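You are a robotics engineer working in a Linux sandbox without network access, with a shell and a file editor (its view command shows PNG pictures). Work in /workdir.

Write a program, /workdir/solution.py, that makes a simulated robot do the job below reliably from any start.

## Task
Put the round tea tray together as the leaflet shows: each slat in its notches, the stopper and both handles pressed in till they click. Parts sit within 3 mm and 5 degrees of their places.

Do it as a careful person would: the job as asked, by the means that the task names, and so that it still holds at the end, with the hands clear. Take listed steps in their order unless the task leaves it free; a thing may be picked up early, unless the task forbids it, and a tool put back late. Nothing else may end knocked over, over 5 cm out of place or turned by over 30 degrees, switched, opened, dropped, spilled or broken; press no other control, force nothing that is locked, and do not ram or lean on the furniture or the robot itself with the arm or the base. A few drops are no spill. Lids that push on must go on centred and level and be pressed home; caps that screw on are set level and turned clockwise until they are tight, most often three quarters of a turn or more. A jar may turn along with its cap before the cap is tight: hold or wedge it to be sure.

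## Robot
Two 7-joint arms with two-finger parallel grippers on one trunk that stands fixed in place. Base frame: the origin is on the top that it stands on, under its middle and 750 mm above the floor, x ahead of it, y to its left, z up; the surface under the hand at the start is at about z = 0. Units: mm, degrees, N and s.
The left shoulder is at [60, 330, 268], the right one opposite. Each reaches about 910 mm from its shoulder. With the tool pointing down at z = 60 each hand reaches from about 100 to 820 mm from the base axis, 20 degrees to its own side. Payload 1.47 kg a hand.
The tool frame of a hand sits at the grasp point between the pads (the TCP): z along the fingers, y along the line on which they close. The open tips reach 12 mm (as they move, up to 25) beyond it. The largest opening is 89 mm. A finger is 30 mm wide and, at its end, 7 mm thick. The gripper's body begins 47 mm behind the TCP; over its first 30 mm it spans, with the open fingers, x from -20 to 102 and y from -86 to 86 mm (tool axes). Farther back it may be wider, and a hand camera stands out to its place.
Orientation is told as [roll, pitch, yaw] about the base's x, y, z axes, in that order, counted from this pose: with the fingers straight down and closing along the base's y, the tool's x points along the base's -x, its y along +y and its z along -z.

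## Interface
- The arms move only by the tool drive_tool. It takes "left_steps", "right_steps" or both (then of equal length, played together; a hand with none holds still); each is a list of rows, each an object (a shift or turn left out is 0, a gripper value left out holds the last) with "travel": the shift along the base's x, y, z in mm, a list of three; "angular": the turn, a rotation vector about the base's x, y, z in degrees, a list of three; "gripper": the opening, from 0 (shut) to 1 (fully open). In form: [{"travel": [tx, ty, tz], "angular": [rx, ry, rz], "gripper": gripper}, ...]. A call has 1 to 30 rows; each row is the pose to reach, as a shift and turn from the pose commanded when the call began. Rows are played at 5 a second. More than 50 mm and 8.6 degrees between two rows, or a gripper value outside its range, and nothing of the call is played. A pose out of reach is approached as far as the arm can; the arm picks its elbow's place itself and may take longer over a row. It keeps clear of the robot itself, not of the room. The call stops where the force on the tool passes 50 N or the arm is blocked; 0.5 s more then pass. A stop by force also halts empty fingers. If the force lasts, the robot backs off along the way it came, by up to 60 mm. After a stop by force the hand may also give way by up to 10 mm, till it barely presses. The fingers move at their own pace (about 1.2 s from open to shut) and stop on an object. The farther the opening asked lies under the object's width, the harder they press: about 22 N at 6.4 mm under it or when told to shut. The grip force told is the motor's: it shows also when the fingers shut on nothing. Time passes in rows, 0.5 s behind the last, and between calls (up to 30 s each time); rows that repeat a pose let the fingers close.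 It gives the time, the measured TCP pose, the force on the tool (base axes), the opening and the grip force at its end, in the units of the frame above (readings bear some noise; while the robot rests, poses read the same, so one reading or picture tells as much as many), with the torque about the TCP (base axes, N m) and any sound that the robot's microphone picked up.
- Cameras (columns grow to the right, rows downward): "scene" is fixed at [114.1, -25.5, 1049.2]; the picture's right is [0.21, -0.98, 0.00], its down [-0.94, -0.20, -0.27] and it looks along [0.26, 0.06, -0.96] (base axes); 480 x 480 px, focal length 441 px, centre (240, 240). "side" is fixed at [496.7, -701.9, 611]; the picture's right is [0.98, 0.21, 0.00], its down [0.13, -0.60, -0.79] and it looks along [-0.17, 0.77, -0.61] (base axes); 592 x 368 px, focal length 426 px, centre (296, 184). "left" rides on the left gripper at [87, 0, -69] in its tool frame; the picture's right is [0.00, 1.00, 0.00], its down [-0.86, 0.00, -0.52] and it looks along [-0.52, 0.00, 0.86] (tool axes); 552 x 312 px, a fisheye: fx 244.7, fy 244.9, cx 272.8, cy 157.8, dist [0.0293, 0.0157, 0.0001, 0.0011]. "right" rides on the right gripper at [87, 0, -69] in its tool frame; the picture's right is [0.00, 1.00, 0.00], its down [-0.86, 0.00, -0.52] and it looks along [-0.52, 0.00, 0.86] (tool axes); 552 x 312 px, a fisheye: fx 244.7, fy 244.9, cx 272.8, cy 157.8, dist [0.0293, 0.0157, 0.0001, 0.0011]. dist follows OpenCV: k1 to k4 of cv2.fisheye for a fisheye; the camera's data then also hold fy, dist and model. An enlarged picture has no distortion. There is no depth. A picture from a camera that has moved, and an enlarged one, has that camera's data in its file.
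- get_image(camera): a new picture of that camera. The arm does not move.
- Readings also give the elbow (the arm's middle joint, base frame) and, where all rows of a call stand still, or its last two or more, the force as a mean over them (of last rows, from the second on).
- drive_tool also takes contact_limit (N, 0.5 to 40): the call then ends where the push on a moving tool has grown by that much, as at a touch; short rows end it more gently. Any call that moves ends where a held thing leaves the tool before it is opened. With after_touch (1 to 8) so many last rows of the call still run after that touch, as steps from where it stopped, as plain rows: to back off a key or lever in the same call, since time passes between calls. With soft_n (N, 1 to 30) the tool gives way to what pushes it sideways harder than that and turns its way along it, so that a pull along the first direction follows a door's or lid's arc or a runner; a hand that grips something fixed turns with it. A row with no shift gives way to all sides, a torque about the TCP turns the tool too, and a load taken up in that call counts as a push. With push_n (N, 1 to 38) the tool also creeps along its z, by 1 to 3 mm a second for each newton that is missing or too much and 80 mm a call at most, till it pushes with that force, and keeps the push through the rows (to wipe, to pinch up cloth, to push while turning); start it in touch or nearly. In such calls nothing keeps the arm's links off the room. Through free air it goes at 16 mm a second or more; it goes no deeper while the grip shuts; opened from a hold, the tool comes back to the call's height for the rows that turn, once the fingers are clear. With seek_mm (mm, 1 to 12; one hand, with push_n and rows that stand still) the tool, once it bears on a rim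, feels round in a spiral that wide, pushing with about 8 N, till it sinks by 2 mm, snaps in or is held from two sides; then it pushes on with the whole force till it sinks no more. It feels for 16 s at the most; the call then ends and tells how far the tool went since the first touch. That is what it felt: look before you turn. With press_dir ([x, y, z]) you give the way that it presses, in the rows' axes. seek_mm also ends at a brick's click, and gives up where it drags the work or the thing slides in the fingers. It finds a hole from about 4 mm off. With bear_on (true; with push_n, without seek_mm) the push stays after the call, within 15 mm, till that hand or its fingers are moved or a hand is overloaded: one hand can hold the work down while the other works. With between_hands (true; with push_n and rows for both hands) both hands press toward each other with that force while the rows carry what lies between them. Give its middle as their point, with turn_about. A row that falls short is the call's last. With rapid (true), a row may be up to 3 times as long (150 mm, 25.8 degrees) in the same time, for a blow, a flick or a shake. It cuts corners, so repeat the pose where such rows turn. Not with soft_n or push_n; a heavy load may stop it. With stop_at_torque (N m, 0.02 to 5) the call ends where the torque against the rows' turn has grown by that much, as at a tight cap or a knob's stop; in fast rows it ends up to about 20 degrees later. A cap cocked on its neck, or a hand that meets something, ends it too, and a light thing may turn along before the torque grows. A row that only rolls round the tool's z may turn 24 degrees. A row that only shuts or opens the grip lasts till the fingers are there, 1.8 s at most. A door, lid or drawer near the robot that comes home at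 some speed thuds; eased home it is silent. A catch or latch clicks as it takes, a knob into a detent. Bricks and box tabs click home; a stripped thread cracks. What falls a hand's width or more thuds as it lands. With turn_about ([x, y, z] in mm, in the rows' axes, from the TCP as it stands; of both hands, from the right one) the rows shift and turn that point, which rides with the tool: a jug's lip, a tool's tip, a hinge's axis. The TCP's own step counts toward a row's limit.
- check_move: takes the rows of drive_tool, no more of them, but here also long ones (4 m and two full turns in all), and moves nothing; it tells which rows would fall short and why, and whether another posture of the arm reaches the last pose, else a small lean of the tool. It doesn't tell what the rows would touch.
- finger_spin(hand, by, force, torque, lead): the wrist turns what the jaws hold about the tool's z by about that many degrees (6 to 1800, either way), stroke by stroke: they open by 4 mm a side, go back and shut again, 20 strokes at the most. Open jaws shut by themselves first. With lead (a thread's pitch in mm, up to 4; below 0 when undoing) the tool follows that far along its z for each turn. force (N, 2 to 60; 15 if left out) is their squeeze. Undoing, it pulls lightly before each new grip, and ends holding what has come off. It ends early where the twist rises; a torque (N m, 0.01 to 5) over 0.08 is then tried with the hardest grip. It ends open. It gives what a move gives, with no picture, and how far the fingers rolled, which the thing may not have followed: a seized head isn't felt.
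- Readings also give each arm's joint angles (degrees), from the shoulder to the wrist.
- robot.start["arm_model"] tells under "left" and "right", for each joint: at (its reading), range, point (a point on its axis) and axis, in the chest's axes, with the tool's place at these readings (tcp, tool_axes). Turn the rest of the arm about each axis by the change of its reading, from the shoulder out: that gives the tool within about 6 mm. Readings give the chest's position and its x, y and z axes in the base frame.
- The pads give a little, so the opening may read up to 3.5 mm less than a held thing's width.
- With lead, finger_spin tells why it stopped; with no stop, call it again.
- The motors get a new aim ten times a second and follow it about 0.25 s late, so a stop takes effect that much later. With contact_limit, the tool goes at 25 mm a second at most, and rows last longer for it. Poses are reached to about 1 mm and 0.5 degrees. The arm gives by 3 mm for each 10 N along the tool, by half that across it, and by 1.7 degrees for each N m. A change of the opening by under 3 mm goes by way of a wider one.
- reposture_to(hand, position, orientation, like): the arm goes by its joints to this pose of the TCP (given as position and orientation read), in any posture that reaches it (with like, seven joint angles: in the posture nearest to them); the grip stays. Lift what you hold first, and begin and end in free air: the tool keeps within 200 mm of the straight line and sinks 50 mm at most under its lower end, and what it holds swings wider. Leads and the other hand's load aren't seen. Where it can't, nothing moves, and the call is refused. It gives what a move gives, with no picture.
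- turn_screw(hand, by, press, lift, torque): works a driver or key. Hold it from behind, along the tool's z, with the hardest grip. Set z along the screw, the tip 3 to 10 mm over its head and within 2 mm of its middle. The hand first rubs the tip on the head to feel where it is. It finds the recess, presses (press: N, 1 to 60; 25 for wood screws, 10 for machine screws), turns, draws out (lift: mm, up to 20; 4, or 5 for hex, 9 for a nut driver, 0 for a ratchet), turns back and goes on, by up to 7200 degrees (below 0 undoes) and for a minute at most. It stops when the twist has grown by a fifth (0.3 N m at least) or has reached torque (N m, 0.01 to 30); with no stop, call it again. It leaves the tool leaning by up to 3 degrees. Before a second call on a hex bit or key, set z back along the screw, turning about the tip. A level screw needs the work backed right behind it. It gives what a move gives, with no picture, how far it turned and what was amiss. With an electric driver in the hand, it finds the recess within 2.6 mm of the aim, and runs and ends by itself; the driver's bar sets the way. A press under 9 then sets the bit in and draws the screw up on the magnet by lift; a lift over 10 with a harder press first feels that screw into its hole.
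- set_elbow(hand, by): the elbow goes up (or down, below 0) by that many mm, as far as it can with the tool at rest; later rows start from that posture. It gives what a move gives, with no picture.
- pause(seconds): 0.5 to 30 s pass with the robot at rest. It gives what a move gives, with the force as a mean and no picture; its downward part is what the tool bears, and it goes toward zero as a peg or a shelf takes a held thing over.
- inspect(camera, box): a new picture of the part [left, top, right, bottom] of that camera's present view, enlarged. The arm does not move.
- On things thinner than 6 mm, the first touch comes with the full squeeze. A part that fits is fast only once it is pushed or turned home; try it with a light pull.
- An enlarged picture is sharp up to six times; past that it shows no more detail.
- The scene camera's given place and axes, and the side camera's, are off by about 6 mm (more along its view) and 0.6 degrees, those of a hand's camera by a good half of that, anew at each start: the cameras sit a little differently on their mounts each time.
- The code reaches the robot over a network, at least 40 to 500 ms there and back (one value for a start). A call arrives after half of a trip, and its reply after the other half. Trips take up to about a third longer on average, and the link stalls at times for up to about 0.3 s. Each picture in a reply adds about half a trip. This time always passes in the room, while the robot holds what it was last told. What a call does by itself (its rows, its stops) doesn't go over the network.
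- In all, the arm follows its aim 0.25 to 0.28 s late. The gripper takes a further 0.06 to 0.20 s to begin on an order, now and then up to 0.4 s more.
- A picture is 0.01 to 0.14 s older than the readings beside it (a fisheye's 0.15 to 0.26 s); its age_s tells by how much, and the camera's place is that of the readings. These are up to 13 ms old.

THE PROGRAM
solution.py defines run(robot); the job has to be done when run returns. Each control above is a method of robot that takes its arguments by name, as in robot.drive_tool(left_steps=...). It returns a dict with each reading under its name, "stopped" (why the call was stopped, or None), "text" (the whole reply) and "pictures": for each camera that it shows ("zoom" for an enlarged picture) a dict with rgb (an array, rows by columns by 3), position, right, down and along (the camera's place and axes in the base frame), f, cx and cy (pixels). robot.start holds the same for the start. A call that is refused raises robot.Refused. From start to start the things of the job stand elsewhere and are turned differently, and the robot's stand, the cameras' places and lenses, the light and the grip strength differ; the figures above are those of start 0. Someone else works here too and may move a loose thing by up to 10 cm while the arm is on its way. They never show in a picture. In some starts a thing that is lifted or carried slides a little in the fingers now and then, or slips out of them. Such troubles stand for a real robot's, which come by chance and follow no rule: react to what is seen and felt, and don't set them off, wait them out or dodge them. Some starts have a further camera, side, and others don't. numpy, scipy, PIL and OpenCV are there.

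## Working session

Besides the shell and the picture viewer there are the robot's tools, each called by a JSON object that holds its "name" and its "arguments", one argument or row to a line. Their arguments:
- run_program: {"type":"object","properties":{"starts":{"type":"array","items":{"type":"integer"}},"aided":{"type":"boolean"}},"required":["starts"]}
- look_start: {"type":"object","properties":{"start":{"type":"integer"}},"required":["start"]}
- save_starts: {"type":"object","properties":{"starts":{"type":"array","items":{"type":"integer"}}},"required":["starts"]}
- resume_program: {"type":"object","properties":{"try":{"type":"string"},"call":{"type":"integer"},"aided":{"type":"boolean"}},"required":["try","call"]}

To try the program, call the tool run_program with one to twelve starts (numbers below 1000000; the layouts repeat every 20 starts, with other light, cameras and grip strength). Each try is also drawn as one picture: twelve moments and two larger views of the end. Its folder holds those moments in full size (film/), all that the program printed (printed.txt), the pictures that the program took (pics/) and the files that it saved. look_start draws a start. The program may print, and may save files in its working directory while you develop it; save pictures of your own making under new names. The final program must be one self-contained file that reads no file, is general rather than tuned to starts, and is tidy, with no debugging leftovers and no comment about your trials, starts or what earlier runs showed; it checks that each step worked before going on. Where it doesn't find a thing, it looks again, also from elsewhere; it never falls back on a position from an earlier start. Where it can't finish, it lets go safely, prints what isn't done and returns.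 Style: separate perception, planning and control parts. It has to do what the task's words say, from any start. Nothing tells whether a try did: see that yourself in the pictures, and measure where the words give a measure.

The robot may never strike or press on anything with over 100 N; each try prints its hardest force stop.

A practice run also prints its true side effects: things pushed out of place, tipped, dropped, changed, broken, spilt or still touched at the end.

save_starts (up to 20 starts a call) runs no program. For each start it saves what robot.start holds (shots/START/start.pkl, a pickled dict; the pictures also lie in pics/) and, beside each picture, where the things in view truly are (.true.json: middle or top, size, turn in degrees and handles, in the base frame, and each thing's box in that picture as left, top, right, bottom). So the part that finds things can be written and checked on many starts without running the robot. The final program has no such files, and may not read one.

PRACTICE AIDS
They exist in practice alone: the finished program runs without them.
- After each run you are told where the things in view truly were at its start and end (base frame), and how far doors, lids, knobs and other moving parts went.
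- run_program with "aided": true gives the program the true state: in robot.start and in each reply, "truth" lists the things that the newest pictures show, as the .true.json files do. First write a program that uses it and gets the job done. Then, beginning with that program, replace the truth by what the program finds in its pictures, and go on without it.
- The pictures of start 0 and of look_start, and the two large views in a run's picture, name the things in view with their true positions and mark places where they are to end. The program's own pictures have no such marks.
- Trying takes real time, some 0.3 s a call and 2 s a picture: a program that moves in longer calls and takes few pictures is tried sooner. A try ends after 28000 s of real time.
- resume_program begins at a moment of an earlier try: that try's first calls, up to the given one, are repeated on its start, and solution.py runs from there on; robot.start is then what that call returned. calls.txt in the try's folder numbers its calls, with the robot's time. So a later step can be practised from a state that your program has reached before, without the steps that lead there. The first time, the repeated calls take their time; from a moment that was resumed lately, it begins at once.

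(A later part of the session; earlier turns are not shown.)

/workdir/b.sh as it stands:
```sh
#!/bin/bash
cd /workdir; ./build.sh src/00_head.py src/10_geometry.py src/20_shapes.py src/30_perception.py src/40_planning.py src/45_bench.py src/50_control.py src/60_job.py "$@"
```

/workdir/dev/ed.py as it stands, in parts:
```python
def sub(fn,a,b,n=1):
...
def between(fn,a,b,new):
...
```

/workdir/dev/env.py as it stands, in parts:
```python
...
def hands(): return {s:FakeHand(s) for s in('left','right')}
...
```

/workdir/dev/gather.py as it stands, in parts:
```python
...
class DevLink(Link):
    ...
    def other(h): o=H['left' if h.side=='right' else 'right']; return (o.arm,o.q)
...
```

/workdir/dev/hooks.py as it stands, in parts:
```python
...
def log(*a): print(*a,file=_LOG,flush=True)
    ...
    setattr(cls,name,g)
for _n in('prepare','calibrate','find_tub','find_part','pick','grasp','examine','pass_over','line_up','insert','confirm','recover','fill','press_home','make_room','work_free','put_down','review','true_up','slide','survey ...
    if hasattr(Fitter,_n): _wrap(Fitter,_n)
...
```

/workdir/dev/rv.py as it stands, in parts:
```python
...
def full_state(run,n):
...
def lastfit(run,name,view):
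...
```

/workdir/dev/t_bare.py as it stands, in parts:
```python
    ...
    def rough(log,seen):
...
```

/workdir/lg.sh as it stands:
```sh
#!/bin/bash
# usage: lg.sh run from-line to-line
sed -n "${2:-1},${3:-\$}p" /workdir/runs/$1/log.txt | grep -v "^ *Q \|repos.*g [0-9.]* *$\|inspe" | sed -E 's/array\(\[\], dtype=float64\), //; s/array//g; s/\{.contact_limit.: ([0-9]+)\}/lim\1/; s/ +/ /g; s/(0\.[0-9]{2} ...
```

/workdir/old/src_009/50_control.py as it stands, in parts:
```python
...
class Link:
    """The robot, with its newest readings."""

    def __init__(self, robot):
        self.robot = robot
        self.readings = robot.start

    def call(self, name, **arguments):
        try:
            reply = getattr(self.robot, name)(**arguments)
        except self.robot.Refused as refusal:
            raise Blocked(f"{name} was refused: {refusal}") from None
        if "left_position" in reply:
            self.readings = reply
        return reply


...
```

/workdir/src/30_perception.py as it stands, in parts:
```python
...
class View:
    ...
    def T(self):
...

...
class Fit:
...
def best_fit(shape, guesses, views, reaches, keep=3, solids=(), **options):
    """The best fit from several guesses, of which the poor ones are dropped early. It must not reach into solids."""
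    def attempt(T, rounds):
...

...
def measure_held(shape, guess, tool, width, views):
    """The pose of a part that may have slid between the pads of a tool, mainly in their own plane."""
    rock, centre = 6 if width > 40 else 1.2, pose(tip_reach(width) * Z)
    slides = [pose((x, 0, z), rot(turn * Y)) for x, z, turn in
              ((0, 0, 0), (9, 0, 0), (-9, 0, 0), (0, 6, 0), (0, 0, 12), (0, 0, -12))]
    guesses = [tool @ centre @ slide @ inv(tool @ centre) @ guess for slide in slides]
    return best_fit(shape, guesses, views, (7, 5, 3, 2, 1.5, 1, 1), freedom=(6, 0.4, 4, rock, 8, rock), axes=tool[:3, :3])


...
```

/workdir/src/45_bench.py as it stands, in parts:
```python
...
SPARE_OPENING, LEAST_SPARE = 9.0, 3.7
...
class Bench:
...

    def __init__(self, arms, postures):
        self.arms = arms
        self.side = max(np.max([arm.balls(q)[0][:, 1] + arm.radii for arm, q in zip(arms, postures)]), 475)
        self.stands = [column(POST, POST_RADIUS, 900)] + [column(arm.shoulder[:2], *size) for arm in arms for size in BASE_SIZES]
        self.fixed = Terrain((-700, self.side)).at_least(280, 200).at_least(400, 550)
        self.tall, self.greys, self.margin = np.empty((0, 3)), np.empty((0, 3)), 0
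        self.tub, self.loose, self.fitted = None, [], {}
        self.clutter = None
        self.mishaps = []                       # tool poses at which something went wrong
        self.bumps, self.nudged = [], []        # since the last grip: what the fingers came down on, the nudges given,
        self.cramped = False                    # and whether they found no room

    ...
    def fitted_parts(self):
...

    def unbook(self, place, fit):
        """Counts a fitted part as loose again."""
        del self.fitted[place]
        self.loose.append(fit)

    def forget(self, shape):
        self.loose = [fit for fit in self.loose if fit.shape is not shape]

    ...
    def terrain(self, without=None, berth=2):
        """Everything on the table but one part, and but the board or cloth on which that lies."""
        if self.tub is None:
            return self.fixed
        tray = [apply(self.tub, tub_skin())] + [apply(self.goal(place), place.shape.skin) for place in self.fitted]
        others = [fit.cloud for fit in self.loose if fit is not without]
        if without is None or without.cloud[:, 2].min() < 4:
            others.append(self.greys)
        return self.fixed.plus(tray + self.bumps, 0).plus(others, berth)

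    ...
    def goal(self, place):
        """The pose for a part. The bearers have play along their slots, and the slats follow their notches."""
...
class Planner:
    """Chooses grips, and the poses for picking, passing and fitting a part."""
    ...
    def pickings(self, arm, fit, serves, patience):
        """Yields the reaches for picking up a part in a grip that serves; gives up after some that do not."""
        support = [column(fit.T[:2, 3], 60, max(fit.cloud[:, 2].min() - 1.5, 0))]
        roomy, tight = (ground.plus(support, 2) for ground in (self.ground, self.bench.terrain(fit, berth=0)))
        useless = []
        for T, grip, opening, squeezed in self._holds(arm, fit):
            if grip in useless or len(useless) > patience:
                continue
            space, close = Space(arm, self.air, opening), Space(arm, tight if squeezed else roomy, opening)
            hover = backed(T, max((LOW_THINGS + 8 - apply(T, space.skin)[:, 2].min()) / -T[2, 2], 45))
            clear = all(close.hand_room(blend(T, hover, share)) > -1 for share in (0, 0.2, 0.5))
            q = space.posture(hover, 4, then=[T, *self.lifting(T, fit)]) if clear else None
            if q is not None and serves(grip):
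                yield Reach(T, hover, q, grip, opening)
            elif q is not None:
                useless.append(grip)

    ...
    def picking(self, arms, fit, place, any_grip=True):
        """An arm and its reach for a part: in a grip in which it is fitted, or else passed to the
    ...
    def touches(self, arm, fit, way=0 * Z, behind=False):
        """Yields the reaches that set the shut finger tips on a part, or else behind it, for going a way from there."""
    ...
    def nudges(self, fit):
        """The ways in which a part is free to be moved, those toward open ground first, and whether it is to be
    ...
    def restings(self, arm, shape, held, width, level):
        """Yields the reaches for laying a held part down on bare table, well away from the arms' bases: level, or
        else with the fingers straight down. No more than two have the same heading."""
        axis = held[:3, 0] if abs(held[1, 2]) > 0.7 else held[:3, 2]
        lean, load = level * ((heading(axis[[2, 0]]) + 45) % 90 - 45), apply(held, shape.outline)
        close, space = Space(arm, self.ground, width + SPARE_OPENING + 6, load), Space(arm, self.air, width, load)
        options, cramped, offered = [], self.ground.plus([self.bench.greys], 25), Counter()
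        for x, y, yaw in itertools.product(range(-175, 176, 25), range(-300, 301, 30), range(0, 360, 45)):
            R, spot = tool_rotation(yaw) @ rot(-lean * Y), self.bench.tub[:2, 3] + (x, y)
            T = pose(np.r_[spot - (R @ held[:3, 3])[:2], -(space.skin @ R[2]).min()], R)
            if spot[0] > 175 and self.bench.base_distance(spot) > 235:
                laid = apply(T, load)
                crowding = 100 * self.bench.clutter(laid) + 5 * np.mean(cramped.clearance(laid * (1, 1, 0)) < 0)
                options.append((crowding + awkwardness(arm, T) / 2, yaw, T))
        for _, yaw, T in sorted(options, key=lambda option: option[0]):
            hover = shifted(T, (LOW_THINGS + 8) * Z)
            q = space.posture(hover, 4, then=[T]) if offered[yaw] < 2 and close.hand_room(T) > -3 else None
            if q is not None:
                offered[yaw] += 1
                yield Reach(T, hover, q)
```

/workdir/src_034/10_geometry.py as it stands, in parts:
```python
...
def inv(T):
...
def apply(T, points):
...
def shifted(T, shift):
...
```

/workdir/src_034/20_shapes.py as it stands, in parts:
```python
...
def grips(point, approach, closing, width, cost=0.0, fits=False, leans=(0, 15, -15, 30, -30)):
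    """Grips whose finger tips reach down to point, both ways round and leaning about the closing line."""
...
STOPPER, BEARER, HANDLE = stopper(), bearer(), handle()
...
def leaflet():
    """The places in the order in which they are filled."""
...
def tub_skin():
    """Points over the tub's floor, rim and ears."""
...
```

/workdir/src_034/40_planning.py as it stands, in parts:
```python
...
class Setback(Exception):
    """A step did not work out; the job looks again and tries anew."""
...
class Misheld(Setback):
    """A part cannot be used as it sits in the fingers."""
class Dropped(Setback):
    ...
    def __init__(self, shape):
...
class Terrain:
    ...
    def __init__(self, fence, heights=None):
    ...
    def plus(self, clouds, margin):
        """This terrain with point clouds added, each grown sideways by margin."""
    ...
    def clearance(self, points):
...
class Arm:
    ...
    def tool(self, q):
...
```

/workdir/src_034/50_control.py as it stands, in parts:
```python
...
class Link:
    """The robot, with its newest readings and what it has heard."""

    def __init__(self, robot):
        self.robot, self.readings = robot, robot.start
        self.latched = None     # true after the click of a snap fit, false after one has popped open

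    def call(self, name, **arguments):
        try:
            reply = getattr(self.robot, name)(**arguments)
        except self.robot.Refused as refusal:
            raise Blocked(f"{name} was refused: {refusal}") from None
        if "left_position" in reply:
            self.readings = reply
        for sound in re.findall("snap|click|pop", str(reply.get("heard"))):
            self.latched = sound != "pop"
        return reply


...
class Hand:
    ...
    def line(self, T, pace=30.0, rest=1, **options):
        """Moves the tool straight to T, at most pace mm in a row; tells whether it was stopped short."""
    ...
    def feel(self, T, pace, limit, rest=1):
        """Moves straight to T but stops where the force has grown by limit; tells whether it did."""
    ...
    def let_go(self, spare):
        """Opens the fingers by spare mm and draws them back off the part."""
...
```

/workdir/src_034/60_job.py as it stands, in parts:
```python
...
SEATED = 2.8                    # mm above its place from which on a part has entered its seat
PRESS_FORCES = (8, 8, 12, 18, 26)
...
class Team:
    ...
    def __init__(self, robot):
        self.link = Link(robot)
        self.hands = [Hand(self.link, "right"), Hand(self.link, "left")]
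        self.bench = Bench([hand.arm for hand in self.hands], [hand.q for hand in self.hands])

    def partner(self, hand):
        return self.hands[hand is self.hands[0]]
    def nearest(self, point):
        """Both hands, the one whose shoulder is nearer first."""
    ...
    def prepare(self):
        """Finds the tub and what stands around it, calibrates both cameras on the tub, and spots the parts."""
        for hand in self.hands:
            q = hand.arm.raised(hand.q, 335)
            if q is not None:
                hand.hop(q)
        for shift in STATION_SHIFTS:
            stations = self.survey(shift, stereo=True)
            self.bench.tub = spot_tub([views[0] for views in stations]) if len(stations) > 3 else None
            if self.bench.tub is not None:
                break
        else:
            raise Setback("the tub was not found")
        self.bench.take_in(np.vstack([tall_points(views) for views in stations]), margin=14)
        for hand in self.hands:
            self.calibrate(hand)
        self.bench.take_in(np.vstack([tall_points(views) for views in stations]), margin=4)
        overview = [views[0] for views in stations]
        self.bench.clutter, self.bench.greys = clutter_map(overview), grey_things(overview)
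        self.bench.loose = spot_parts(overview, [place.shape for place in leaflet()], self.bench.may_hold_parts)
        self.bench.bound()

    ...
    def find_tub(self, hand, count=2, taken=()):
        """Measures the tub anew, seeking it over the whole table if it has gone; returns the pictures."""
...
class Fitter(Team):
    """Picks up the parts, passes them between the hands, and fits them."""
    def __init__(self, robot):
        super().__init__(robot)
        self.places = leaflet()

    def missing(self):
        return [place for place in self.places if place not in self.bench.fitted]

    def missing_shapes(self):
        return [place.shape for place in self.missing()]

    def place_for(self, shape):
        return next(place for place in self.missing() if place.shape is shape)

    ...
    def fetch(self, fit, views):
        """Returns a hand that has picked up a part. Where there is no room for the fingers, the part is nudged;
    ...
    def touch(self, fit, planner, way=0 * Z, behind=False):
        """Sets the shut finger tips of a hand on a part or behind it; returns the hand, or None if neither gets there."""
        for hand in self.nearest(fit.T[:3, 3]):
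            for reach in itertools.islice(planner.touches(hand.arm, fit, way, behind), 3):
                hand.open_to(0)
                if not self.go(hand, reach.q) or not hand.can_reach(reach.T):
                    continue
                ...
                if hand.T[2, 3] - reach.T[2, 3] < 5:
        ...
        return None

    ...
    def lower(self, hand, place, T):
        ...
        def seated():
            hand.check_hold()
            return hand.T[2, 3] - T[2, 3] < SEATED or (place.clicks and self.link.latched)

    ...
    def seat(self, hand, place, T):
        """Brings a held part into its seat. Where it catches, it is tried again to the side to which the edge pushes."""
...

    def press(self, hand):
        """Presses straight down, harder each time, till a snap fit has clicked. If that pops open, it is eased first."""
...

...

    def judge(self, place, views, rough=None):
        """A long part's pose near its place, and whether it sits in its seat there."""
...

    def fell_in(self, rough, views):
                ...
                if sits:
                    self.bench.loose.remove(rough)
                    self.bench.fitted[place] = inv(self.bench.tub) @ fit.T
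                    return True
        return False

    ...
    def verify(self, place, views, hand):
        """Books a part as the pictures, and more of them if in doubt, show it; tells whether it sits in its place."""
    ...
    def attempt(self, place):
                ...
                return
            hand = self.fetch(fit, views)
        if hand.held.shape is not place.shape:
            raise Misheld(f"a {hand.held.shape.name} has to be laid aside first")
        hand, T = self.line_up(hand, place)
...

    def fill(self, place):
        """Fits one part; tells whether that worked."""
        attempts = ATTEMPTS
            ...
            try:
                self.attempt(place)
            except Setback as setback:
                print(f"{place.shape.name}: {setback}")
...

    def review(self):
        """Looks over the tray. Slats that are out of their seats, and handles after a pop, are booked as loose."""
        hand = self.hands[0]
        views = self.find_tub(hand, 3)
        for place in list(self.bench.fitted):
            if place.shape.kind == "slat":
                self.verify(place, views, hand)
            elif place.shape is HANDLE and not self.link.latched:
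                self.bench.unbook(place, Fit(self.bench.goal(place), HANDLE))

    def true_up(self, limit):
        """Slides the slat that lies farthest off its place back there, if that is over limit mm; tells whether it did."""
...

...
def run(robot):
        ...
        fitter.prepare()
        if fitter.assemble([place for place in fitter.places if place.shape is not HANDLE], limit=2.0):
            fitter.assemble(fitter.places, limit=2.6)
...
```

```bash
cd /workdir/runs; python - <<'E'
import glob,re
for f in sorted(glob.glob('0[23][0-9]_*/log.txt')):
    L=open(f).read().split('\n'); ctx=''; seq=[]; fill=''
    for l in L:
        if l.startswith('== '):
            ctx=l.split()[1]
            if ctx=='fill': fill=l.split()[2][:7]
        m=re.search(r"#(\d+).*'heard': '([^']*)'",l)
        if m and re.search('snap|pop|click',m[2]): seq.append(f"{fill}/{ctx}#{m[1]}:{m[2]}")
    if any('pop' in s for s in seq): print(f[:12],*seq)
E
```

```text
021_start304 stopper/insert#82:snap handle[/insert#409:snap handle[/insert#439:snap handle[/insert#440:pop handle[/press_home#447:snap
021_start310 stopper/insert#87:snap handle[/insert#363:snap handle[/insert#395:snap handle[/insert#396:pop handle[/press_home#403:snap
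021_start313 stopper/insert#81:snap handle[/insert#403:snap handle[/insert#404:pop handle[/press_home#411:snap handle[/insert#441:snap
023_start409 stopper/insert#87:snap handle[/insert#375:snap handle[/insert#408:snap handle[/insert#409:pop handle[/press_home#417:snap
023_start415 stopper/insert#83:snap handle[/insert#338:snap handle[/insert#400:snap handle[/insert#401:pop handle[/press_home#409:snap
032_start903 stopper/insert#81:snap handle[/insert#530:snap handle[/insert#531:pop handle[/press_home#539:snap handle[/insert#625:snap
032_start915 stopper/insert#85:snap handle[/insert#662:snap handle[/slide#806:pop
034_start737 stopper/insert#85:snap handle[/insert#453:snap handle[/insert#487:snap handle[/insert#488:pop handle[/press_home#497:snap
035_start750 stopper/insert#83:snap handle[/insert#379:snap handle[/insert#411:snap handle[/insert#412:pop handle[/press_home#420:snap
035_start756 stopper/insert#89:snap handle[/insert#391:snap handle[/grasp#512:pop handle[/insert#642:snap
035_start758 stopper/insert#84:snap handle[/insert#359:snap handle[/insert#360:pop handle[/press_home#368:snap handle[/press_home#369:pop handle[/grasp#380:snap handle[/grasp#381:pop handle[/insert#390:snap handle[/insert#423:snap handle[/insert#424:pop handle[/press_home#431:snap
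```

```bash
cd /workdir; n=$(grep -n "did not go in" runs/035_start746/log.txt | head -1 | cut -d: -f1); ./lg.sh 035_start746 $((n-62)) $((n+36)) | grep -v "^== \(find\|recov\|exam\|pick\|confirm\|line_up\)" | cut -c1-130
```

```text
 #350 check l (4, [-6.6, 9.8, -56.6]) -> [570.7, 309.6, 93.3] F [0.1, 0.1, 0.6] o 22.8 {'every row is in reach': ''}
== grasp left T [564.2 319.6 36.6] yaw 179.8 pitch 6.7 roll 170.3 grip (13, 0.0, [0., 0., 23.2]) short pale slat[561.5 323.2 13.8]
 fit in grasp [351] short pale slat [560.9 323.3 13.7] yaw -179.7 pitch 6.9 roll 0.5 s 0.59 l 412 from [561.5 323.2 13.8] yaw 179.
 fit in grasp [343, 345, 351] short pale slat [561.3 323.1 13.4] yaw 179.8 pitch 6.6 roll 0.9 s 0.74 l 398 from [561.5 323.2 13.8]
 #352 l (6, [-5.3, 7.3, -43.3]) lim5 -> [565.8, 316.9, 50.0] F [0.7, 0.3, -0.9] o 22.8 
 #353 l (11, [-1.6, 2.4, -13.7]) lim3 -> [563.6, 319.1, 36.1] F [-0.2, 0.9, 0.3] o 22.8 
 #354 l (2, 0.0) -> [563.8, 319.1, 36.6] F [0.7, -0.3, 0.3] o 13.4 
 #355 l (8, [0., 0., 9.]) lim8 -> [564.0, 319.9, 45.3] F [0.4, -0.4, 1.2] o 13.3 
 #356 l (8, [0., 0., 54.]) lim8 -> [564.6, 319.2, 99.8] F [0.7, 0.5, -0.2] o 13.3 
 m_held [359] short pale slat [233. 95. 77.] yaw -89.9 pitch 2.2 roll 4.5 s 0.65 l 232
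 check_held [] short pale slat [233.1 98.7 71.1] yaw -90.1 pitch -0.2 roll -0.0 s 0.44 l 223
 m_held [359, 361, 366] short pale slat [232.9 100. 69.5] yaw -89.9 pitch 0.0 roll 4.3 s 0.70 l 339
 held [-0.7 0.2 25.3] yaw 0.5 pitch -0.2 roll -175.7 13
 m_tub [359] [301.8 99.5 0.2] yaw -0.0 pitch -0.0 roll 0.0 s 0.87 l 222
== insert left short pale slat[-69. 0. 35.] [235.2 98.9 60.4] yaw -88.9 pitch -0.3 roll 175.7
 #367 l (2, [2.4, -0.8, -0.2]) -> [235.9, 98.8, 94.3] F [-0.3, -0.7, -0.8] o 13.3 
 #368 l (6, [0., 0., -24.1]) lim4 -> [235.3, 98.5, 70.7] F [-0.3, 0.3, -0.6] o 13.3 
 #369 l (15, [0., 0., -14.]) lim6 -> [235.5, 98.4, 65.6] F [0.5, 0.7, 0.7] o 13.3 row 9 : TOUCH 
 #370 l (6, [0., 0., -2.5]) -> [235.9, 98.3, 65.4] F [-0.5, 1.1, 5.0] o 13.3 
 #371 l (3, [0., 0., 6.]) -> [235.5, 98.6, 68.9] F [-0.1, -0.3, -0.2] o 13.3 
 #372 l (2, [1.8, -0., -0.2]) -> [236.3, 98.9, 68.6] F [-1.0, 0.2, -0.3] o 13.3 
 #373 l (14, [0., 0., -12.5]) lim6 -> [237.1, 98.8, 66.4] F [0.4, 0.1, -0.5] o 13.3 row 4 : TOUCH 
 #374 l (6, [0., 0., -2.5]) -> [237.3, 98.3, 66.2] F [-2.2, 1.3, 5.1] o 13.3 
 #375 l (3, [0., 0., 5.2]) -> [237.0, 98.4, 69.5] F [0.2, 0.4, 0.8] o 13.3 
 #376 l (2, [-1., 0.6, -0.2]) -> [236.5, 99.7, 69.4] F [-0.7, 0.0, -0.3] o 13.3 
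 #377 l (14, [0., 0., -12.5]) lim6 -> [236.4, 99.6, 65.8] F [-0.6, 0.3, 0.2] o 13.3 row 7 : TOUCH 
 #378 l (6, [0., 0., -2.5]) -> [236.6, 98.8, 65.6] F [-2.4, 2.0, 8.5] o 13.3 
 #379 l (3, [0., 0., 5.8]) -> [236.6, 99.7, 68.5] F [0.1, -0.6, 0.0] o 13.3 
 #380 l (2, [-0.9, 0.8, -0.2]) -> [235.6, 100.0, 68.4] F [0.6, 0.2, 0.3] o 13.3 
 #381 l (14, [0., 0., -12.5]) lim6 -> [235.3, 99.7, 65.1] F [-0.5, 0.1, -0.1] o 13.3 row 7 : TOUCH 
 #382 l (6, [0., 0., -2.5]) -> [235.6, 99.5, 64.8] F [-1.9, -0.9, 3.7] o 13.3 
 #383 l (3, [0., 0., 6.6]) -> [235.3, 99.6, 69.4] F [0.8, -0.4, -0.3] o 13.3 
 #384 l (2, [-1.1, -0.5, -0.3]) -> [234.5, 99.7, 68.0] F [-0.1, -0.5, -0.2] o 13.3 
 #385 l (14, [0., 0., -12.5]) lim6 -> [234.1, 99.1, 63.6] F [-0.7, 0.1, 0.6] o 13.3 row 9 : TOUCH 
 #386 l (6, [0., 0., -2.5]) -> [234.3, 98.9, 63.2] F [-1.7, 0.7, 5.3] o 13.3 
 #387 l (4, [0., 0., 8.2]) -> [234.1, 100.0, 69.2] F [0.3, 0.1, -0.2] o 13.3 
 #388 l (2, [-1.1, 0.5, -0.4]) -> [233.2, 99.6, 69.4] F [1.4, -0.4, -0.3] o 13.3 
 SETBACK insert Setback it did not go in
 #389 l (5, [0., 0., 24.4]) lim8 -> [233.1, 99.7, 92.6] F [0.5, 0.8, -1.1] o 13.3 
 m_held [393] short pale slat [234.4 95.3 74.6] yaw -89.1 pitch 5.5 roll 0.4 s 0.59 l 238
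 check_held [] short pale slat [234.2 98.6 71.] yaw -89.6 pitch -0.0 roll 0.2 s 0.41 l 231
 m_held [393, 395, 399] short pale slat [234.2 99.2 71.6] yaw -89.1 pitch 0.1 roll -1.2 s 0.72 l 282
 held [-0.4 0. 24.7] yaw 0.3 pitch -0.4 roll -177.1 13
 m_tub [393] [301.7 99.7 0.2] yaw 0.0 pitch -0.0 roll 0.0 s 0.86 l 234
== insert left short pale slat[-69. 0. 35.] [234.3 99.1 59.8] yaw -89.0 pitch -0.4 roll 177.1
 #400 l (2, [-0.9, 0.3, -0.2]) -> [234.5, 99.3, 96.0] F [-0.5, 0.3, 0.0] o 13.3 
 #401 l (6, [0., 0., -26.2]) lim4 -> [234.1, 99.3, 69.9] F [-0.2, 0.7, 0.9] o 13.3 
 #402 l (16, [0., 0., -14.]) lim6 -> [234.2, 98.9, 63.8] F [-0.4, 0.3, 1.2] o 13.3 row 10 : TOUCH 
 #403 l (6, [0., 0., -2.5]) -> [234.5, 98.6, 63.8] F [-1.9, 0.0, 4.6] o 13.3 
 #404 l (3, [0., 0., 7.]) -> [234.7, 99.4, 68.2] F [1.0, 0.1, -0.1] o 13.3 
 #405 l (2, [-1.2, 0., 0.]) -> [233.4, 99.1, 68.0] F [0.3, 0.4, 0.7] o 13.3 
 #406 l (14, [0., 0., -12.5]) lim6 -> [233.3, 98.8, 60.4] F [0.1, 0.2, 0.2] o 13.3 row 11 : TOUCH 
 #407 l (2, 0.19) -> [233.7, 98.6, 60.7] F [1.8, -0.8, -0.4] o 17.1 
 #408 l (6, [1.3, -0.2, 25.]) lim6 -> [234.5, 99.4, 85.4] F [0.0, 0.6, 0.7] o 17.1 
```

```bash
cd /workdir; n=$(grep -n "#512 " runs/035_start756/log.txt | head -1 | cut -d: -f1); ./lg.sh 035_start756 $((n-150)) $((n+22)) | grep -v "^== \(find\|recov\|exam\|pick\|confirm\|line_up\|fetch\)\|SETBACK \(pick\|fetch\|line\)\|fit in\|check" | cut -c1-140 | tail -75; grep -n "#512 " runs/035_start756/log.txt | cut -c1-300
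```

```text
 m_part [431, 433] None
== survey
 spot_parts [436, 438, 440, 443, 445, 447] handle [228.3 117. 16.9] yaw 151.4 pitch -60.3 roll -108.2 s 0.48 l 274
== spot_on_tray
 m_tub [450, 452, 455] [302.4 -0.1 -0.1] yaw -0.2 pitch 0.0 roll 0.0 s 0.84 l 371
 m_tub [450, 452, 455] [302.4 -0.1 -0.1] yaw -0.2 pitch 0.0 roll 0.0 s 0.84 l 371
 m_part [459, 461] handle [243. 118.4 5.5] yaw 175.6 pitch 0.1 roll 94.9 s 0.73 l 241
== make_room handle[243. 118.4 5.5]
== slide handle[243. 118.4 5.5]
 #462 l (2, 0.0) -> [228.5, 118.0, 113.9] F [-0.6, 0.0, -0.2] o 0.0 
 #466 l (7, [0., -0., -43.5]) lim3 -> [233.6, 95.3, 48.6] F [0.2, 0.3, -0.3] o 0.0 
 #467 l (14, [0., 0., -15.]) lim3 -> [234.0, 95.6, 34.5] F [0.8, 0.1, 0.3] o 0.0 
 #468 l (10, [-14.8, 14.8, 0.]) lim4 -> [219.4, 109.6, 34.9] F [0.2, -0.1, -0.1] o 0.0 
 #469 l (2, [2.1, -2.1, 0.]) -> [221.8, 108.7, 34.8] F [0.2, 0.9, -0.6] o 0.0 
 #470 l (5, [0., 0., 50.]) -> [221.2, 108.0, 83.8] F [0.1, 0.5, 0.3] o 0.0 
 #471 l (2, 0.04) -> [221.3, 107.9, 83.8] F [0.6, 0.3, -0.2] o 4.1 
 #472 l (9, [-33.6, -0., 49.7]) lim8 -> [186.7, 108.3, 134.8] F [0.0, 0.0, 0.6] o 4.1 
 #473 l (2, [0., 0., 1.]) lim8 -> [186.8, 108.4, 134.6] F [-1.1, 0.1, -0.7] o 4.1 
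 m_part [476, 478] handle [237.7 119.2 5.] yaw 169.7 pitch 0.2 roll 93.3 s 0.69 l 255
 #479 l (2, 0.19) -> [230.5, 132.3, 102.5] F [-0.9, 1.0, 0.7] o 16.8 
== grasp left T [241.9 137.6 28.8] yaw -11.7 pitch -22.1 roll 176.5 grip (8, 4.21, [-0.8, 24.8, 17.5]) handle[237.7 119.2 5.]
 #483 l (7, [-21.4, 0.8, -52.]) lim5 -> [246.1, 138.5, 42.4] F [-0.5, -0.5, 0.7] o 16.8 
 #484 l (11, [-5.3, 0.2, -12.9]) lim3 -> [246.2, 138.7, 42.3] F [-0.7, 1.4, 0.7] o 16.8 row 2 : TOUCH 
 #485 l (8, [-0.8, 0., -2.]) -> [247.1, 137.9, 41.5] F [-2.3, 1.8, 5.5] T [-0.23, -0.27, 0.02] o 16.8 
 SETBACK grasp Setback the fingers met something on the way down
 #486 l (2, 0.23) -> [246.9, 138.0, 41.6] F [0.3, -0.4, 0.6] o 20.1 
 #487 l (9, [22.8, -1., 55.5]) lim8 -> [270.5, 136.7, 96.1] F [0.4, 0.1, -0.8] o 20.1 
 #488 l (2, [0., 0., 1.]) lim8 -> [269.5, 137.0, 96.5] F [0.1, 0.5, 0.0] o 20.1 
 m_part [490, 492] handle [237.8 119.3 5.4] yaw 170.1 pitch -0.2 roll 94.7 s 0.68 l 249
== make_room handle[237.8 119.3 5.4]
== slide handle[237.8 119.3 5.4]
 #493 l (2, 0.0) -> [238.1, 120.6, 102.2] F [-0.9, 0.1, -0.3] o 0.0 
 #496 l (7, [0., -0., -43.5]) lim3 -> [220.5, 81.7, 44.2] F [0.3, 0.2, 0.4] o 0.0 
 #497 l (14, [0., 0., -15.]) lim3 -> [220.2, 80.8, 29.6] F [0.4, 0.5, -0.8] o 0.0 
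 #498 l (10, [0., 21., 0.]) lim4 -> [220.4, 102.0, 29.5] F [0.1, 0.7, -0.6] o 0.0 
 #499 l (2, [0., -3., 0.]) -> [220.5, 99.1, 29.2] F [0.5, 0.4, -0.1] o 0.0 
 #500 l (5, [0., 0., 50.]) -> [219.7, 101.3, 78.8] F [0.4, 0.4, 0.2] o 0.0 
 #501 l (2, 0.04) -> [219.6, 101.4, 78.6] F [-0.2, 1.0, 0.4] o 4.0 
 #502 l (9, [-0., -0., 60.]) lim8 -> [221.1, 100.3, 139.6] F [-0.4, 0.9, 0.2] o 4.0 
 #503 l (2, [0., 0., 1.]) lim8 -> [221.0, 100.2, 140.3] F [0.5, 0.6, 0.4] o 4.0 
 m_part [505, 507] handle [238. 125.1 5.3] yaw 161.6 pitch 0.7 roll 93.7 s 0.69 l 243
 #508 l (2, 0.19) -> [237.9, 138.3, 102.9] F [-0.6, 0.3, 0.4] o 16.9 
== grasp left T [245.8 142.6 29.3] yaw -20.6 pitch -30.7 roll 175.6 grip (8, 5.25, [-1.5, 25.2, 17.5]) handle[238. 125.1 5.3]
 #512 l (8, [-31., 6.5, -53.]) lim5 -> [265.6, 139.0, 64.1] F [-0.7, 0.3, 0.1] o 16.9 row 6 : TOUCH {'heard': 'pop'}
 #513 l (8, [-1.1, 0.2, -1.9]) -> [264.7, 138.5, 61.6] F [0.5, 0.4, -0.5] T [0.02, -0.04, 0.0] o 16.9 
 SETBACK grasp Setback the fingers met something on the way down
 #514 l (2, 0.23) -> [264.7, 137.5, 61.8] F [-0.3, 1.3, -0.3] o 20.6 
 #515 l (9, [30.2, -6.5, 51.5]) lim8 -> [296.1, 132.1, 112.9] F [0.2, 0.3, 0.3] o 20.6 
 #516 l (2, [0., 0., 1.]) lim8 -> [296.0, 132.0, 113.9] F [0.4, -0.7, 0.9] o 20.6 
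 m_part [518, 520] handle [238. 125.1 5.4] yaw 161.5 pitch 0.3 roll 94.3 s 0.70 l 251
== make_room handle[238. 125.1 5.4]
== slide handle[238. 125.1 5.4]
== slide handle[238. 125.1 5.4]
== slide handle[238. 125.1 5.4]
997:  #512 t=900 drive l (8, array([-31. ,   6.5, -53. ]), '') {'contact_limit': 5} -> [265.6, 139.0, 64.1] F [-0.7, 0.3, 0.1] o 16.9 g 0.1 row 6 : TOUCH {'heard': 'pop'}
```

```bash
cd /workdir; n=$(grep -n "#409 " runs/035_start756/log.txt | head -1 | cut -d: -f1); ./lg.sh 035_start756 $n $((n+62)) | grep -v "^== \(find\|recov\|pick\|confirm\|fetch\)\|SETBACK \(pick\|fetch\|line\)\| check " | cut -c1-150 | head -40; cat runs/0[23]*/log.txt | grep -o "'heard': '[^']*'" | sort | uniq -c | sort -rn | head -20
```

```text
== grasp right T [373.3 -260.4 38.] yaw -174.0 pitch -1.3 roll -136.4 grip (11, 3.0, [-37.7, 0., -17.]) handle[360. -292.1 15.3]
 fit in grasp [410] handle [360.2 -292.7 15.] yaw -83.2 pitch -28.7 roll 90.3 s 0.68 l 217 from [360. -292.1 15.3] yaw -83.4 pitch -28.4 roll 91.4
 fit in grasp [402, 404, 410] handle [360.2 -292.1 15.3] yaw -83.7 pitch -28.9 roll 90.2 s 0.69 l 240 from [360. -292.1 15.3] yaw -83.4 pitch -28.4 ro
 #411 r (8, [5.7, -43.4, -45.7]) lim5 -> [373.3, -250.8, 48.3] F [-0.7, 0.1, 0.8] o 20.1 
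 #412 r (11, [1.2, -9.6, -10.1]) lim3 -> [373.4, -260.2, 38.1] F [0.0, 0.3, 0.2] o 20.1 
 #413 r (2, 0.0) -> [373.4, -260.2, 38.0] F [0.3, -0.4, -0.2] o 10.2 
 #414 r (8, [0., 0., 9.]) lim8 -> [373.3, -260.4, 47.5] F [0.1, 0.3, -0.3] o 10.2 
 #415 r (8, [0., 0., 55.8]) lim8 -> [373.4, -260.2, 103.6] F [0.3, -0.1, -0.2] o 10.2 
== line_up right handle[0. -106.1 55.3]
== pass_over right handle[0. -106.1 55.3]
 #416 l (2, 0.19) -> [310.1, 330.3, 338.3] F [0.3, 0.1, 0.9] o 16.8 
== examine right
 m_held [420, 421] handle [288.2 4.1 138.5] yaw 98.9 pitch -42.9 roll 1.2 s 0.30 l 159
 SETBACK examine Misheld it was not made out in the fingers
 SETBACK pass_over Misheld it was not made out in the fingers
== put_down right
 #424 r (9, [0., 0., -39.]) lim3 -> [228.3, 102.5, 88.9] F [-0.6, 0.3, 0.3] o 10.2 
 #425 r (24, [0., 0., -33.]) lim3 -> [228.0, 103.1, 62.4] F [-0.4, 0.1, -0.2] o 10.2 row 21 : TOUCH 
 #426 r (2, 0.21) -> [228.1, 103.1, 62.3] F [0.2, -0.3, 0.9] o 19.3 
 #427 r (6, [-0., -0., 25.]) lim6 -> [227.3, 102.6, 85.5] F [0.0, -0.4, 0.4] o 19.3 
 #428 r (4, [0., 0., 50.]) -> [227.5, 102.0, 137.2] F [-0.3, -0.1, -0.2] o 19.3 
 m_part [431, 433] None
== survey
    220 'heard': 'snap'
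     14 'heard': 'pop'
      4 'heard': 'thud'
```

```bash
cd /workdir/dev; python - <<'E'
from ed import *
# sounds
sub(C,"""        self.latched = None     # true after the click of a snap fit, false after one has popped open
""","""        self.sounds = []        # of snap fits: whether one closed or popped open, and where the lower tool then was
""")
sub(C,"""            self.latched = sound != "pop"
""","""            tools = self.readings["left_position"], self.readings["right_position"]
            self.sounds.append((sound != "pop", np.array(min(tools, key=lambda position: position[2]))))
""")
sub(B,"""        self.clutter = None
""","""        self.snaps = {}                         # for each place that clicks, whether it was last heard to close
        self.clutter = None
""")
sub(B,"""    def forget(self, shape):
""","""    def heed(self, closed, tool):
        \"\"\"Puts the sound of a snap fit down to the place under the tool, or else to the nearest that can have made it.\"\"\"
        def doubt(place):
            distance = np.linalg.norm((self.goal(place)[:3, 3] - tool)[:2])
            covered = place.shape is STOPPER and any(other.shape.kind == "slat" for other in self.fitted)
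            return distance + 500 * (distance > 40 and self.snaps[place] == closed) + 1000 * covered

        self.snaps[min(self.snaps, key=doubt)] = closed

    def forget(self, shape):
""")
sub(B,"""        tray = [apply(self.tub, tub_skin())] + [apply(self.goal(place), place.shape.skin) for place in self.fitted]
""","""        tray = [apply(self.tub, tub_skin())] + [apply(self.goal(place), place.shape.skin) for place in self.fitted]
        handles = [fit.cloud for fit in self.fitted_parts() if fit.shape is HANDLE]
""")
sub(B,"return self.fixed.plus(tray + self.bumps, 0).plus(others, berth)","return self.fixed.plus(tray + self.bumps, 0).plus(others, berth).plus(handles, 8)")
sub(B,"for share in (0, 0.2, 0.5))","for share in (0, 0.2, 0.4, 0.7))")
sub(B,"""                crowding = 100 * self.bench.clutter(laid) + 5 * np.mean(cramped.clearance(laid * (1, 1, 0)) < 0)
""","""                crowding = 100 * self.bench.clutter(laid) + 5 * np.mean(cramped.clearance(laid * (1, 1, 0)) < 0)
                crowding += np.mean(np.maximum(185 - np.linalg.norm((laid - self.bench.tub[:3, 3])[:, :2], axis=1), 0)) / 20
""")
sub(P,"""    return best_fit(shape, guesses, views, (7, 5, 3, 2, 1.5, 1, 1), freedom=(6, 0.4, 4, rock, 8, rock), axes=tool[:3, :3])""",
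"""    freedom = (6, 0.4, 4, 0.4 if shape.long else rock, 8, rock)
    return best_fit(shape, guesses, views, (7, 5, 3, 2, 1.5, 1, 1), freedom=freedom, axes=tool[:3, :3])""")
sub(J,"""        self.places = leaflet()

""","""        self.places = leaflet()
        self.bench.snaps = {place: False for place in self.places if place.clicks}

    def clicked(self, place):
        \"\"\"Whether a place has a snap fit that is closed, by all that was heard.\"\"\"
        while self.link.sounds:
            self.bench.heed(*self.link.sounds.pop(0))
        return self.bench.snaps.get(place, False)

""")
sub(J,"return hand.T[2, 3] - T[2, 3] < SEATED or (place.clicks and self.link.latched)","return hand.T[2, 3] - T[2, 3] < SEATED or self.clicked(place)")
between(J,"    def press(self, hand):","    def judge(",'''    def press(self, hand, place):
        """Presses straight down, harder each time, till a snap fit has clicked. If that pops open, it is eased first."""
        top = hand.T[2, 3]
        for force in PRESS_FORCES:
            if self.clicked(place) or hand.T[2, 3] < top - 14:
                return
            hand.feel(shifted(hand.aim, -(5 + 0.6 * force) * Z), 1.0, force)
            if self.link.sounds and not self.clicked(place):
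                hand.line(shifted(hand.aim, 3 * Z), 1.5)
                hand.feel(shifted(hand.aim, -10 * Z), 1.0, PRESS_FORCES[0])

    def insert(self, hand, place, T):
        """Seats a part, presses it home if it is to click, lets go, and books it."""
        if self.clicked(place):
            self.bench.snaps[place] = False
        self.seat(hand, place, T)
        if place.clicks:
            self.press(hand, place)
        elif hand.force[2] > 2.5:
            hand.line(shifted(hand.aim, (hand.T[2, 3] - hand.aim[2, 3]) * Z))
        hand.let_go(LEAST_SPARE if place.shape.kind == "slat" else SPARE_OPENING)
        hand.line(shifted(hand.aim, 35 * Z), 20)
        self.bench.fitted[place] = inv(self.bench.tub) @ self.bench.goal(place)
        self.secure()

    def secure(self):
        """Presses with shut finger tips on each fitted part that has not clicked or has popped open again.
        One that does not click then is booked as loose."""
        for place in list(self.bench.fitted):
            if place.clicks and not self.clicked(place):
                fit = Fit(self.bench.goal(place), place.shape)
                self.bench.unbook(place, fit)
                hand = self.touch(fit, Planner(self.bench, without=fit))
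                if hand:
                    self.press(hand, place)
                    hand.line(shifted(hand.aim, 50 * Z), 15)
                if not self.clicked(place):
                    raise Setback(f"a {place.shape.name} did not click")
                self.bench.book(place, fit)

''')
sub(B,"""    def unbook(self, place, fit):
""","""    def book(self, place, fit):
        \"\"\"Counts a loose part as fitted.\"\"\"
        self.loose.remove(fit)
        self.fitted[place] = inv(self.tub) @ fit.T

    def unbook(self, place, fit):
""")
E
grep -n "latched\|press_home" ../src/*; sed -n '/def fell_in/,/def put_down/p;/def attempt/,/def finish/p' ../src/60_job.py | head -5
```

```text
../src/60_job.py:622:            elif place.shape is HANDLE and not self.link.latched:
    def fell_in(self, rough, views):
        """Books a long part as fitted if it has fallen straight into its seat; tells whether it has."""
        for place in self.missing():
            distance, angle = rough.shape.error(rough.T, self.bench.tub @ place.T)
            if place.shape is rough.shape and place.shape.long and distance < 8 and angle < 30:
```

```bash
cd /workdir/dev; python - <<'E'
from ed import *
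sub(C,'''    """The robot, with its newest readings and what it has heard."""''','''    """The robot, with its newest readings."""''')
sub(C,"""        self.sounds = []        # of snap fits: whether one closed or popped open, and where the lower tool then was
""","""        self.on_snap = None     # is told whether a snap fit closed or popped open, and where the lower tool was
""")
sub(C,"""self.sounds.append((sound != "pop", np.array(min(tools, key=lambda position: position[2]))))""","""self.on_snap(sound != "pop", min(tools, key=lambda position: position[2]))""")
sub(B,"""    def __init__(self, arms, postures):
        self.arms = arms
""","""    def __init__(self, arms, postures):
        self.arms, self.places = arms, leaflet()
""")
sub(B,"""        self.snaps = {}                         # for each place that clicks, whether it was last heard to close
""","""        self.snaps = {place: None for place in self.places if place.clicks}     # last heard to close, or to pop open
""")
sub(B,"""            return distance + 500 * (distance > 40 and self.snaps[place] == closed) + 1000 * covered

        self.snaps[min(self.snaps, key=doubt)] = closed
""","""            return covered, distance > 40 and bool(self.snaps[place]) == closed, distance

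        if self.tub is not None:
            self.snaps[min(self.snaps, key=doubt)] = closed
""")
between(J,"    def __init__(self, robot):\n        super().__init__(robot)","    def missing(self):","""    def clicked(self, place):
        return self.bench.snaps.get(place)

""")
sub(J,"""[hand.q for hand in self.hands])
""","""[hand.q for hand in self.hands])
        self.link.on_snap = self.bench.heed
""")
sub(J,"self.places","self.bench.places",0)
sub(J,"fitter.places","fitter.bench.places",0)
sub(J,"[place.shape for place in leaflet()]","[place.shape for place in self.bench.places]")
sub(J,"""            hand.feel(shifted(hand.aim, -(5 + 0.6 * force) * Z), 1.0, force)
            if self.link.sounds and not self.clicked(place):
                hand.line(shifted(hand.aim, 3 * Z), 1.5)
                hand.feel(shifted(hand.aim, -10 * Z), 1.0, PRESS_FORCES[0])
""","""            if self.clicked(place) is not None:
                hand.line(shifted(hand.aim, 3 * Z), 1.5)
                self.bench.snaps[place], force = None, PRESS_FORCES[0]
            hand.feel(shifted(hand.aim, -(5 + 0.6 * force) * Z), 1.0, force)
""")
sub(J,"""        if self.clicked(place):
            self.bench.snaps[place] = False
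""","""        if place.clicks:
            self.bench.snaps[place] = None
""")
sub(J,"""raise Setback(f"a {place.shape.name} did not click")""","""raise Misheld(f"a {place.shape.name} did not click")""")
sub(J,"""        for hand in self.nearest(fit.T[:3, 3]):
            for reach in itertools.islice(planner.touches(hand.arm, fit, way, behind), 3):
""","""        for hand in self.nearest(fit.T[:3, 3]):
            for reach in itertools.islice(planner.touches(hand.arm, fit, way, behind), 0 if hand.held else 3):
""")
sub(J,"""                    self.bench.loose.remove(rough)
                    self.bench.fitted[place] = inv(self.bench.tub) @ fit.T
""","""                    rough.T = fit.T
                    self.bench.book(place, rough)
""")
sub(J,"""            hand = self.fetch(fit, views)
        if hand.held""","""            hand = self.fetch(fit, views)
        self.secure()
        if hand.held""")
sub(J,'''        """Fits one part; tells whether that worked."""''','''        """Fits one part, after any earlier one that has come loose; tells whether that worked."""''')
sub(J,"                self.attempt(place)\n","                self.attempt(self.missing()[0])\n")
between(J,"    def review(self):","    def true_up(",'''    def review(self):
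        """Looks over the tray; slats that are out of their seats are booked as loose."""
        with suppress(Misheld):
            self.secure()
        hand = self.hands[0]
        views = self.find_tub(hand, 3)
        for place in list(self.bench.fitted):
            if place.shape.kind == "slat":
                self.verify(place, views, hand)

''')
E
sed -i "s/'press_home',/'secure',/" hooks.py; grep -n "places" rv.py t6.py t_plan.py inject.py | head; cat inject.py; grep -n "class Misheld" -A2 ../src/40_planning.py
```

```text
rv.py:25:    b.loose=[Fit(T,by[n],s) for n,T,s in d['loose']]; b.places=leaflet(); b.fitted=dict(zip(b.places,d['fitted'])); b.bound(); return b,arms
t6.py:7:    b,arms=full_state(run,n); F=Fitter.__new__(Fitter); F.bench,F.places=b,b.places; return F,b,arms
inject.py:21:    rng=_RNG[0]; n=self.places.index(place); _WATCH[0]=None
_RNG=[None,None]; _SEEN={}
_call2=Link.call
def _truthful(self,name,**k):
    r=_call2(self,name,**k)
    try:
        tr=r.get('truth') or ()
        if isinstance(tr,dict): tr=tr.get('things',())
        for t in tr:
            if t['name'].endswith(('slat','bearer','handle','stopper','board')) and 'centre' in t:
                c=np.array(t['centre'],float); old=_SEEN.setdefault(t['name'],[]); new=not any(np.linalg.norm(c-o)<2.5 for o in old)
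                if new and ((_WATCH[0] and t['name'].endswith(_WATCH[0])) or t['name'].endswith('board')): log('      TRUE',t['name'],c.round(1),t.get('yaw'),t.get('tilt'))
                if new: old.append(c)
    except Exception as e: log('truth?',repr(e),str(r.get('truth'))[:300])
    return r
_WATCH=[None]
Link.call=_truthful
_line_up=Fitter.line_up
def _inject(self,hand,place):
    if _RNG[0] is None:
        _RNG[0]=np.random.default_rng(int(abs(sum(self.link.robot.start['left_joint angles']))*1000)); _RNG[1]=set(_RNG[0].choice(12,INJECT,replace=False))
    rng=_RNG[0]; n=self.places.index(place); _WATCH[0]=None
    if n in _RNG[1]:
        _RNG[1].discard(n); mode=rng.choice(['lift','transit','transit','over'])
        reach=Planner(self.bench).fitting(hand.arm,place,hand.held.T,hand.held.width)
        if mode!='lift':
            goal=reach.T[:2,3] if reach else self.bench.tub[:2,3]; share=rng.uniform(.2,.95) if mode=='transit' else 1
            base=blend(hand.aim,reach.hover,share) if reach else shifted(hand.aim,np.r_[share*(goal-hand.aim[:2,3]),0])
            for up in (rng.uniform(0,30),60,110):
                T=shifted(base,np.r_[rng.normal(size=2)*(6 if mode=='transit' else 1),up]); q=self.space(hand,True).posture(T,4,near=hand.q)
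                if q is not None and self.go(hand,q): break
        log('   INJECT',place.shape.name,mode,_pose(hand.part.T)); print('inject',n,mode); _WATCH[0]=place.shape.kind
        hand.open_to(hand.opening+12); hand.open_to(0); hand.check_hold()
    return _line_up(self,hand,place)
Fitter.line_up=_inject
INJECT=5
19:class Misheld(Setback):
20-    """A part cannot be used as it sits in the fingers."""
21-
```

```bash
cd /workdir/dev; sed -i 's/ b.places=leaflet();//' rv.py; sed -i 's/F.bench,F.places=b,b.places/F.bench=b/' t6.py; sed -i 's/self\.places/self.bench.places/' inject.py
cat >> inject.py <<'E'
_fill=Fitter.fill
def _popper(self,place):
    P=self.bench.places
    if place is P[11] and P[10] in self.bench.fitted and not _SEEN.get('popped'):
        _SEEN['popped']=[np.zeros(3)]; fit=Fit(self.bench.goal(P[10]),HANDLE); T=self.bench.fitted.pop(P[10])
        try:
            hand=self.touch(fit,Planner(self.bench))
            if hand:
                log('   INJECT pop'); hand.line(shifted(hand.aim,4*Z)); hand.line(shifted(hand.aim,22*Y)); hand.feel(shifted(hand.aim,-11*Z),2,3)
                hand.feel(shifted(hand.aim,-20*Y),1.5,6); hand.line(shifted(hand.aim,5*Y)); hand.line(shifted(hand.aim,50*Z)); print('inject pop',self.clicked(P[10]))
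        except Setback as e: log('inject failed',e)
        self.bench.fitted[P[10]]=T
    return _fill(self,place)
Fitter.fill=_popper
INJECT=3
E
python t6.py 2>&1 | tail -8
cat > t10.py <<'E'
from rv import *
import glob
for f in ['50_control','60_job']: exec(compile(open(f'/workdir/src/{f}.py').read(),f,'exec'))
def states(run): return sorted(int(re.search(r'state_(\d+)',f)[1]) for f in glob.glob(f'/workdir/runs/{run}/state_*'))
run='035_start756'; b,arms=full_state(run,states(run)[-1]); print(len(b.fitted))
S=lambda:[v for v in b.snaps.values()]
b.heed(True,[302,0,40]); print(S()); b.heed(True,[310,106,79]); print(S()); b.heed(False,[265.6,139,64]); print(S()); b.heed(True,[298,-106,81]); print(S()); b.heed(False,[302,20,81]); print(S())
f=lastfit(run,'measure_part',505); fit=Fit(f[3],HANDLE); b.loose=[fit]; P=Planner(b,fit)
arm,r=P.picking(arms,fit,b.places[-1]); print(r and (r.T[:3,3].round(),r.T[:3,2].round(2)))
for way,behind in P.nudges(fit)[:6]: print('   ',way.round(),behind,[bool(next(P.touches(a,fit,way,behind),None)) for a in arms])
own=Fit(b.goal(b.places[10]),HANDLE); b.unbook(b.places[10],own); print([next(Planner(b,own).touches(a,own)).T[:3,3].round(1) for a in arms]); b.book(b.places[10],own); print(len(b.fitted),len(b.loose))
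g=HANDLE.grips[0]; print([r.T[:2,3].round() for r in Planner(b).restings(arms[0],HANDLE,inv(g.T),g.width,True)][:5])
b.fitted[b.places[11]]=b.places[11].T; 
for pl in b.places[3:10]:
    sl=Fit(shifted(b.goal(pl),2*Z),pl.shape); P=Planner(b); print([[bool(next(P.touches(a,sl,way),None)) for a in arms] for way in(3*Y,2*X)])
E
python t10.py
```

```text
Grip(T=array([[-1.  ,  0.  ,  0.  , 15.  ],
       [ 0.  ,  1.  ,  0.  ,  0.  ],
       [ 0.  ,  0.  , -1.  , 22.57],
       [ 0.  ,  0.  ,  0.  ,  1.  ]]), width=8, cost=0.5625, fits=True)
[10, 16]
bearer 16 0.0
handle 16 0.0
longest dark slat 16 0.0
11
[None, True, None]
[None, True, None]
[None, False, None]
[None, False, True]
[None, False, False]
(array([244., 143.,  29.]), array([ 0.33, -0.17, -0.93]))
    [-13.  13.   0.] True [True, True]
    [-18.   0.   0.] True [True, True]
    [ 0. 18.  0.] True [True, True]
    [-13. -13.   0.] True [True, True]
    [13. 13.  0.] True [True, True]
    [-13.  13.   0.] False [True, True]
[array([303.1, 105.9,  99.7]), array([303.1, 105.9,  99.7])]
11 1
[array([183., -96.]), array([ 170., -120.]), array([172., -85.]), array([170., -90.]), array([178., -98.])]
[[True, True], [True, True]]
[[True, True], [True, True]]
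[[True, True], [True, True]]
[[True, True], [True, True]]
[[True, True], [True, True]]
[[True, True], [True, True]]
[[True, True], [True, True]]
```

```bash
cd /workdir; ./b.sh dev/hooks.py dev/inject.py; python -c "import solution"
```

```text
2647 solution.py
```

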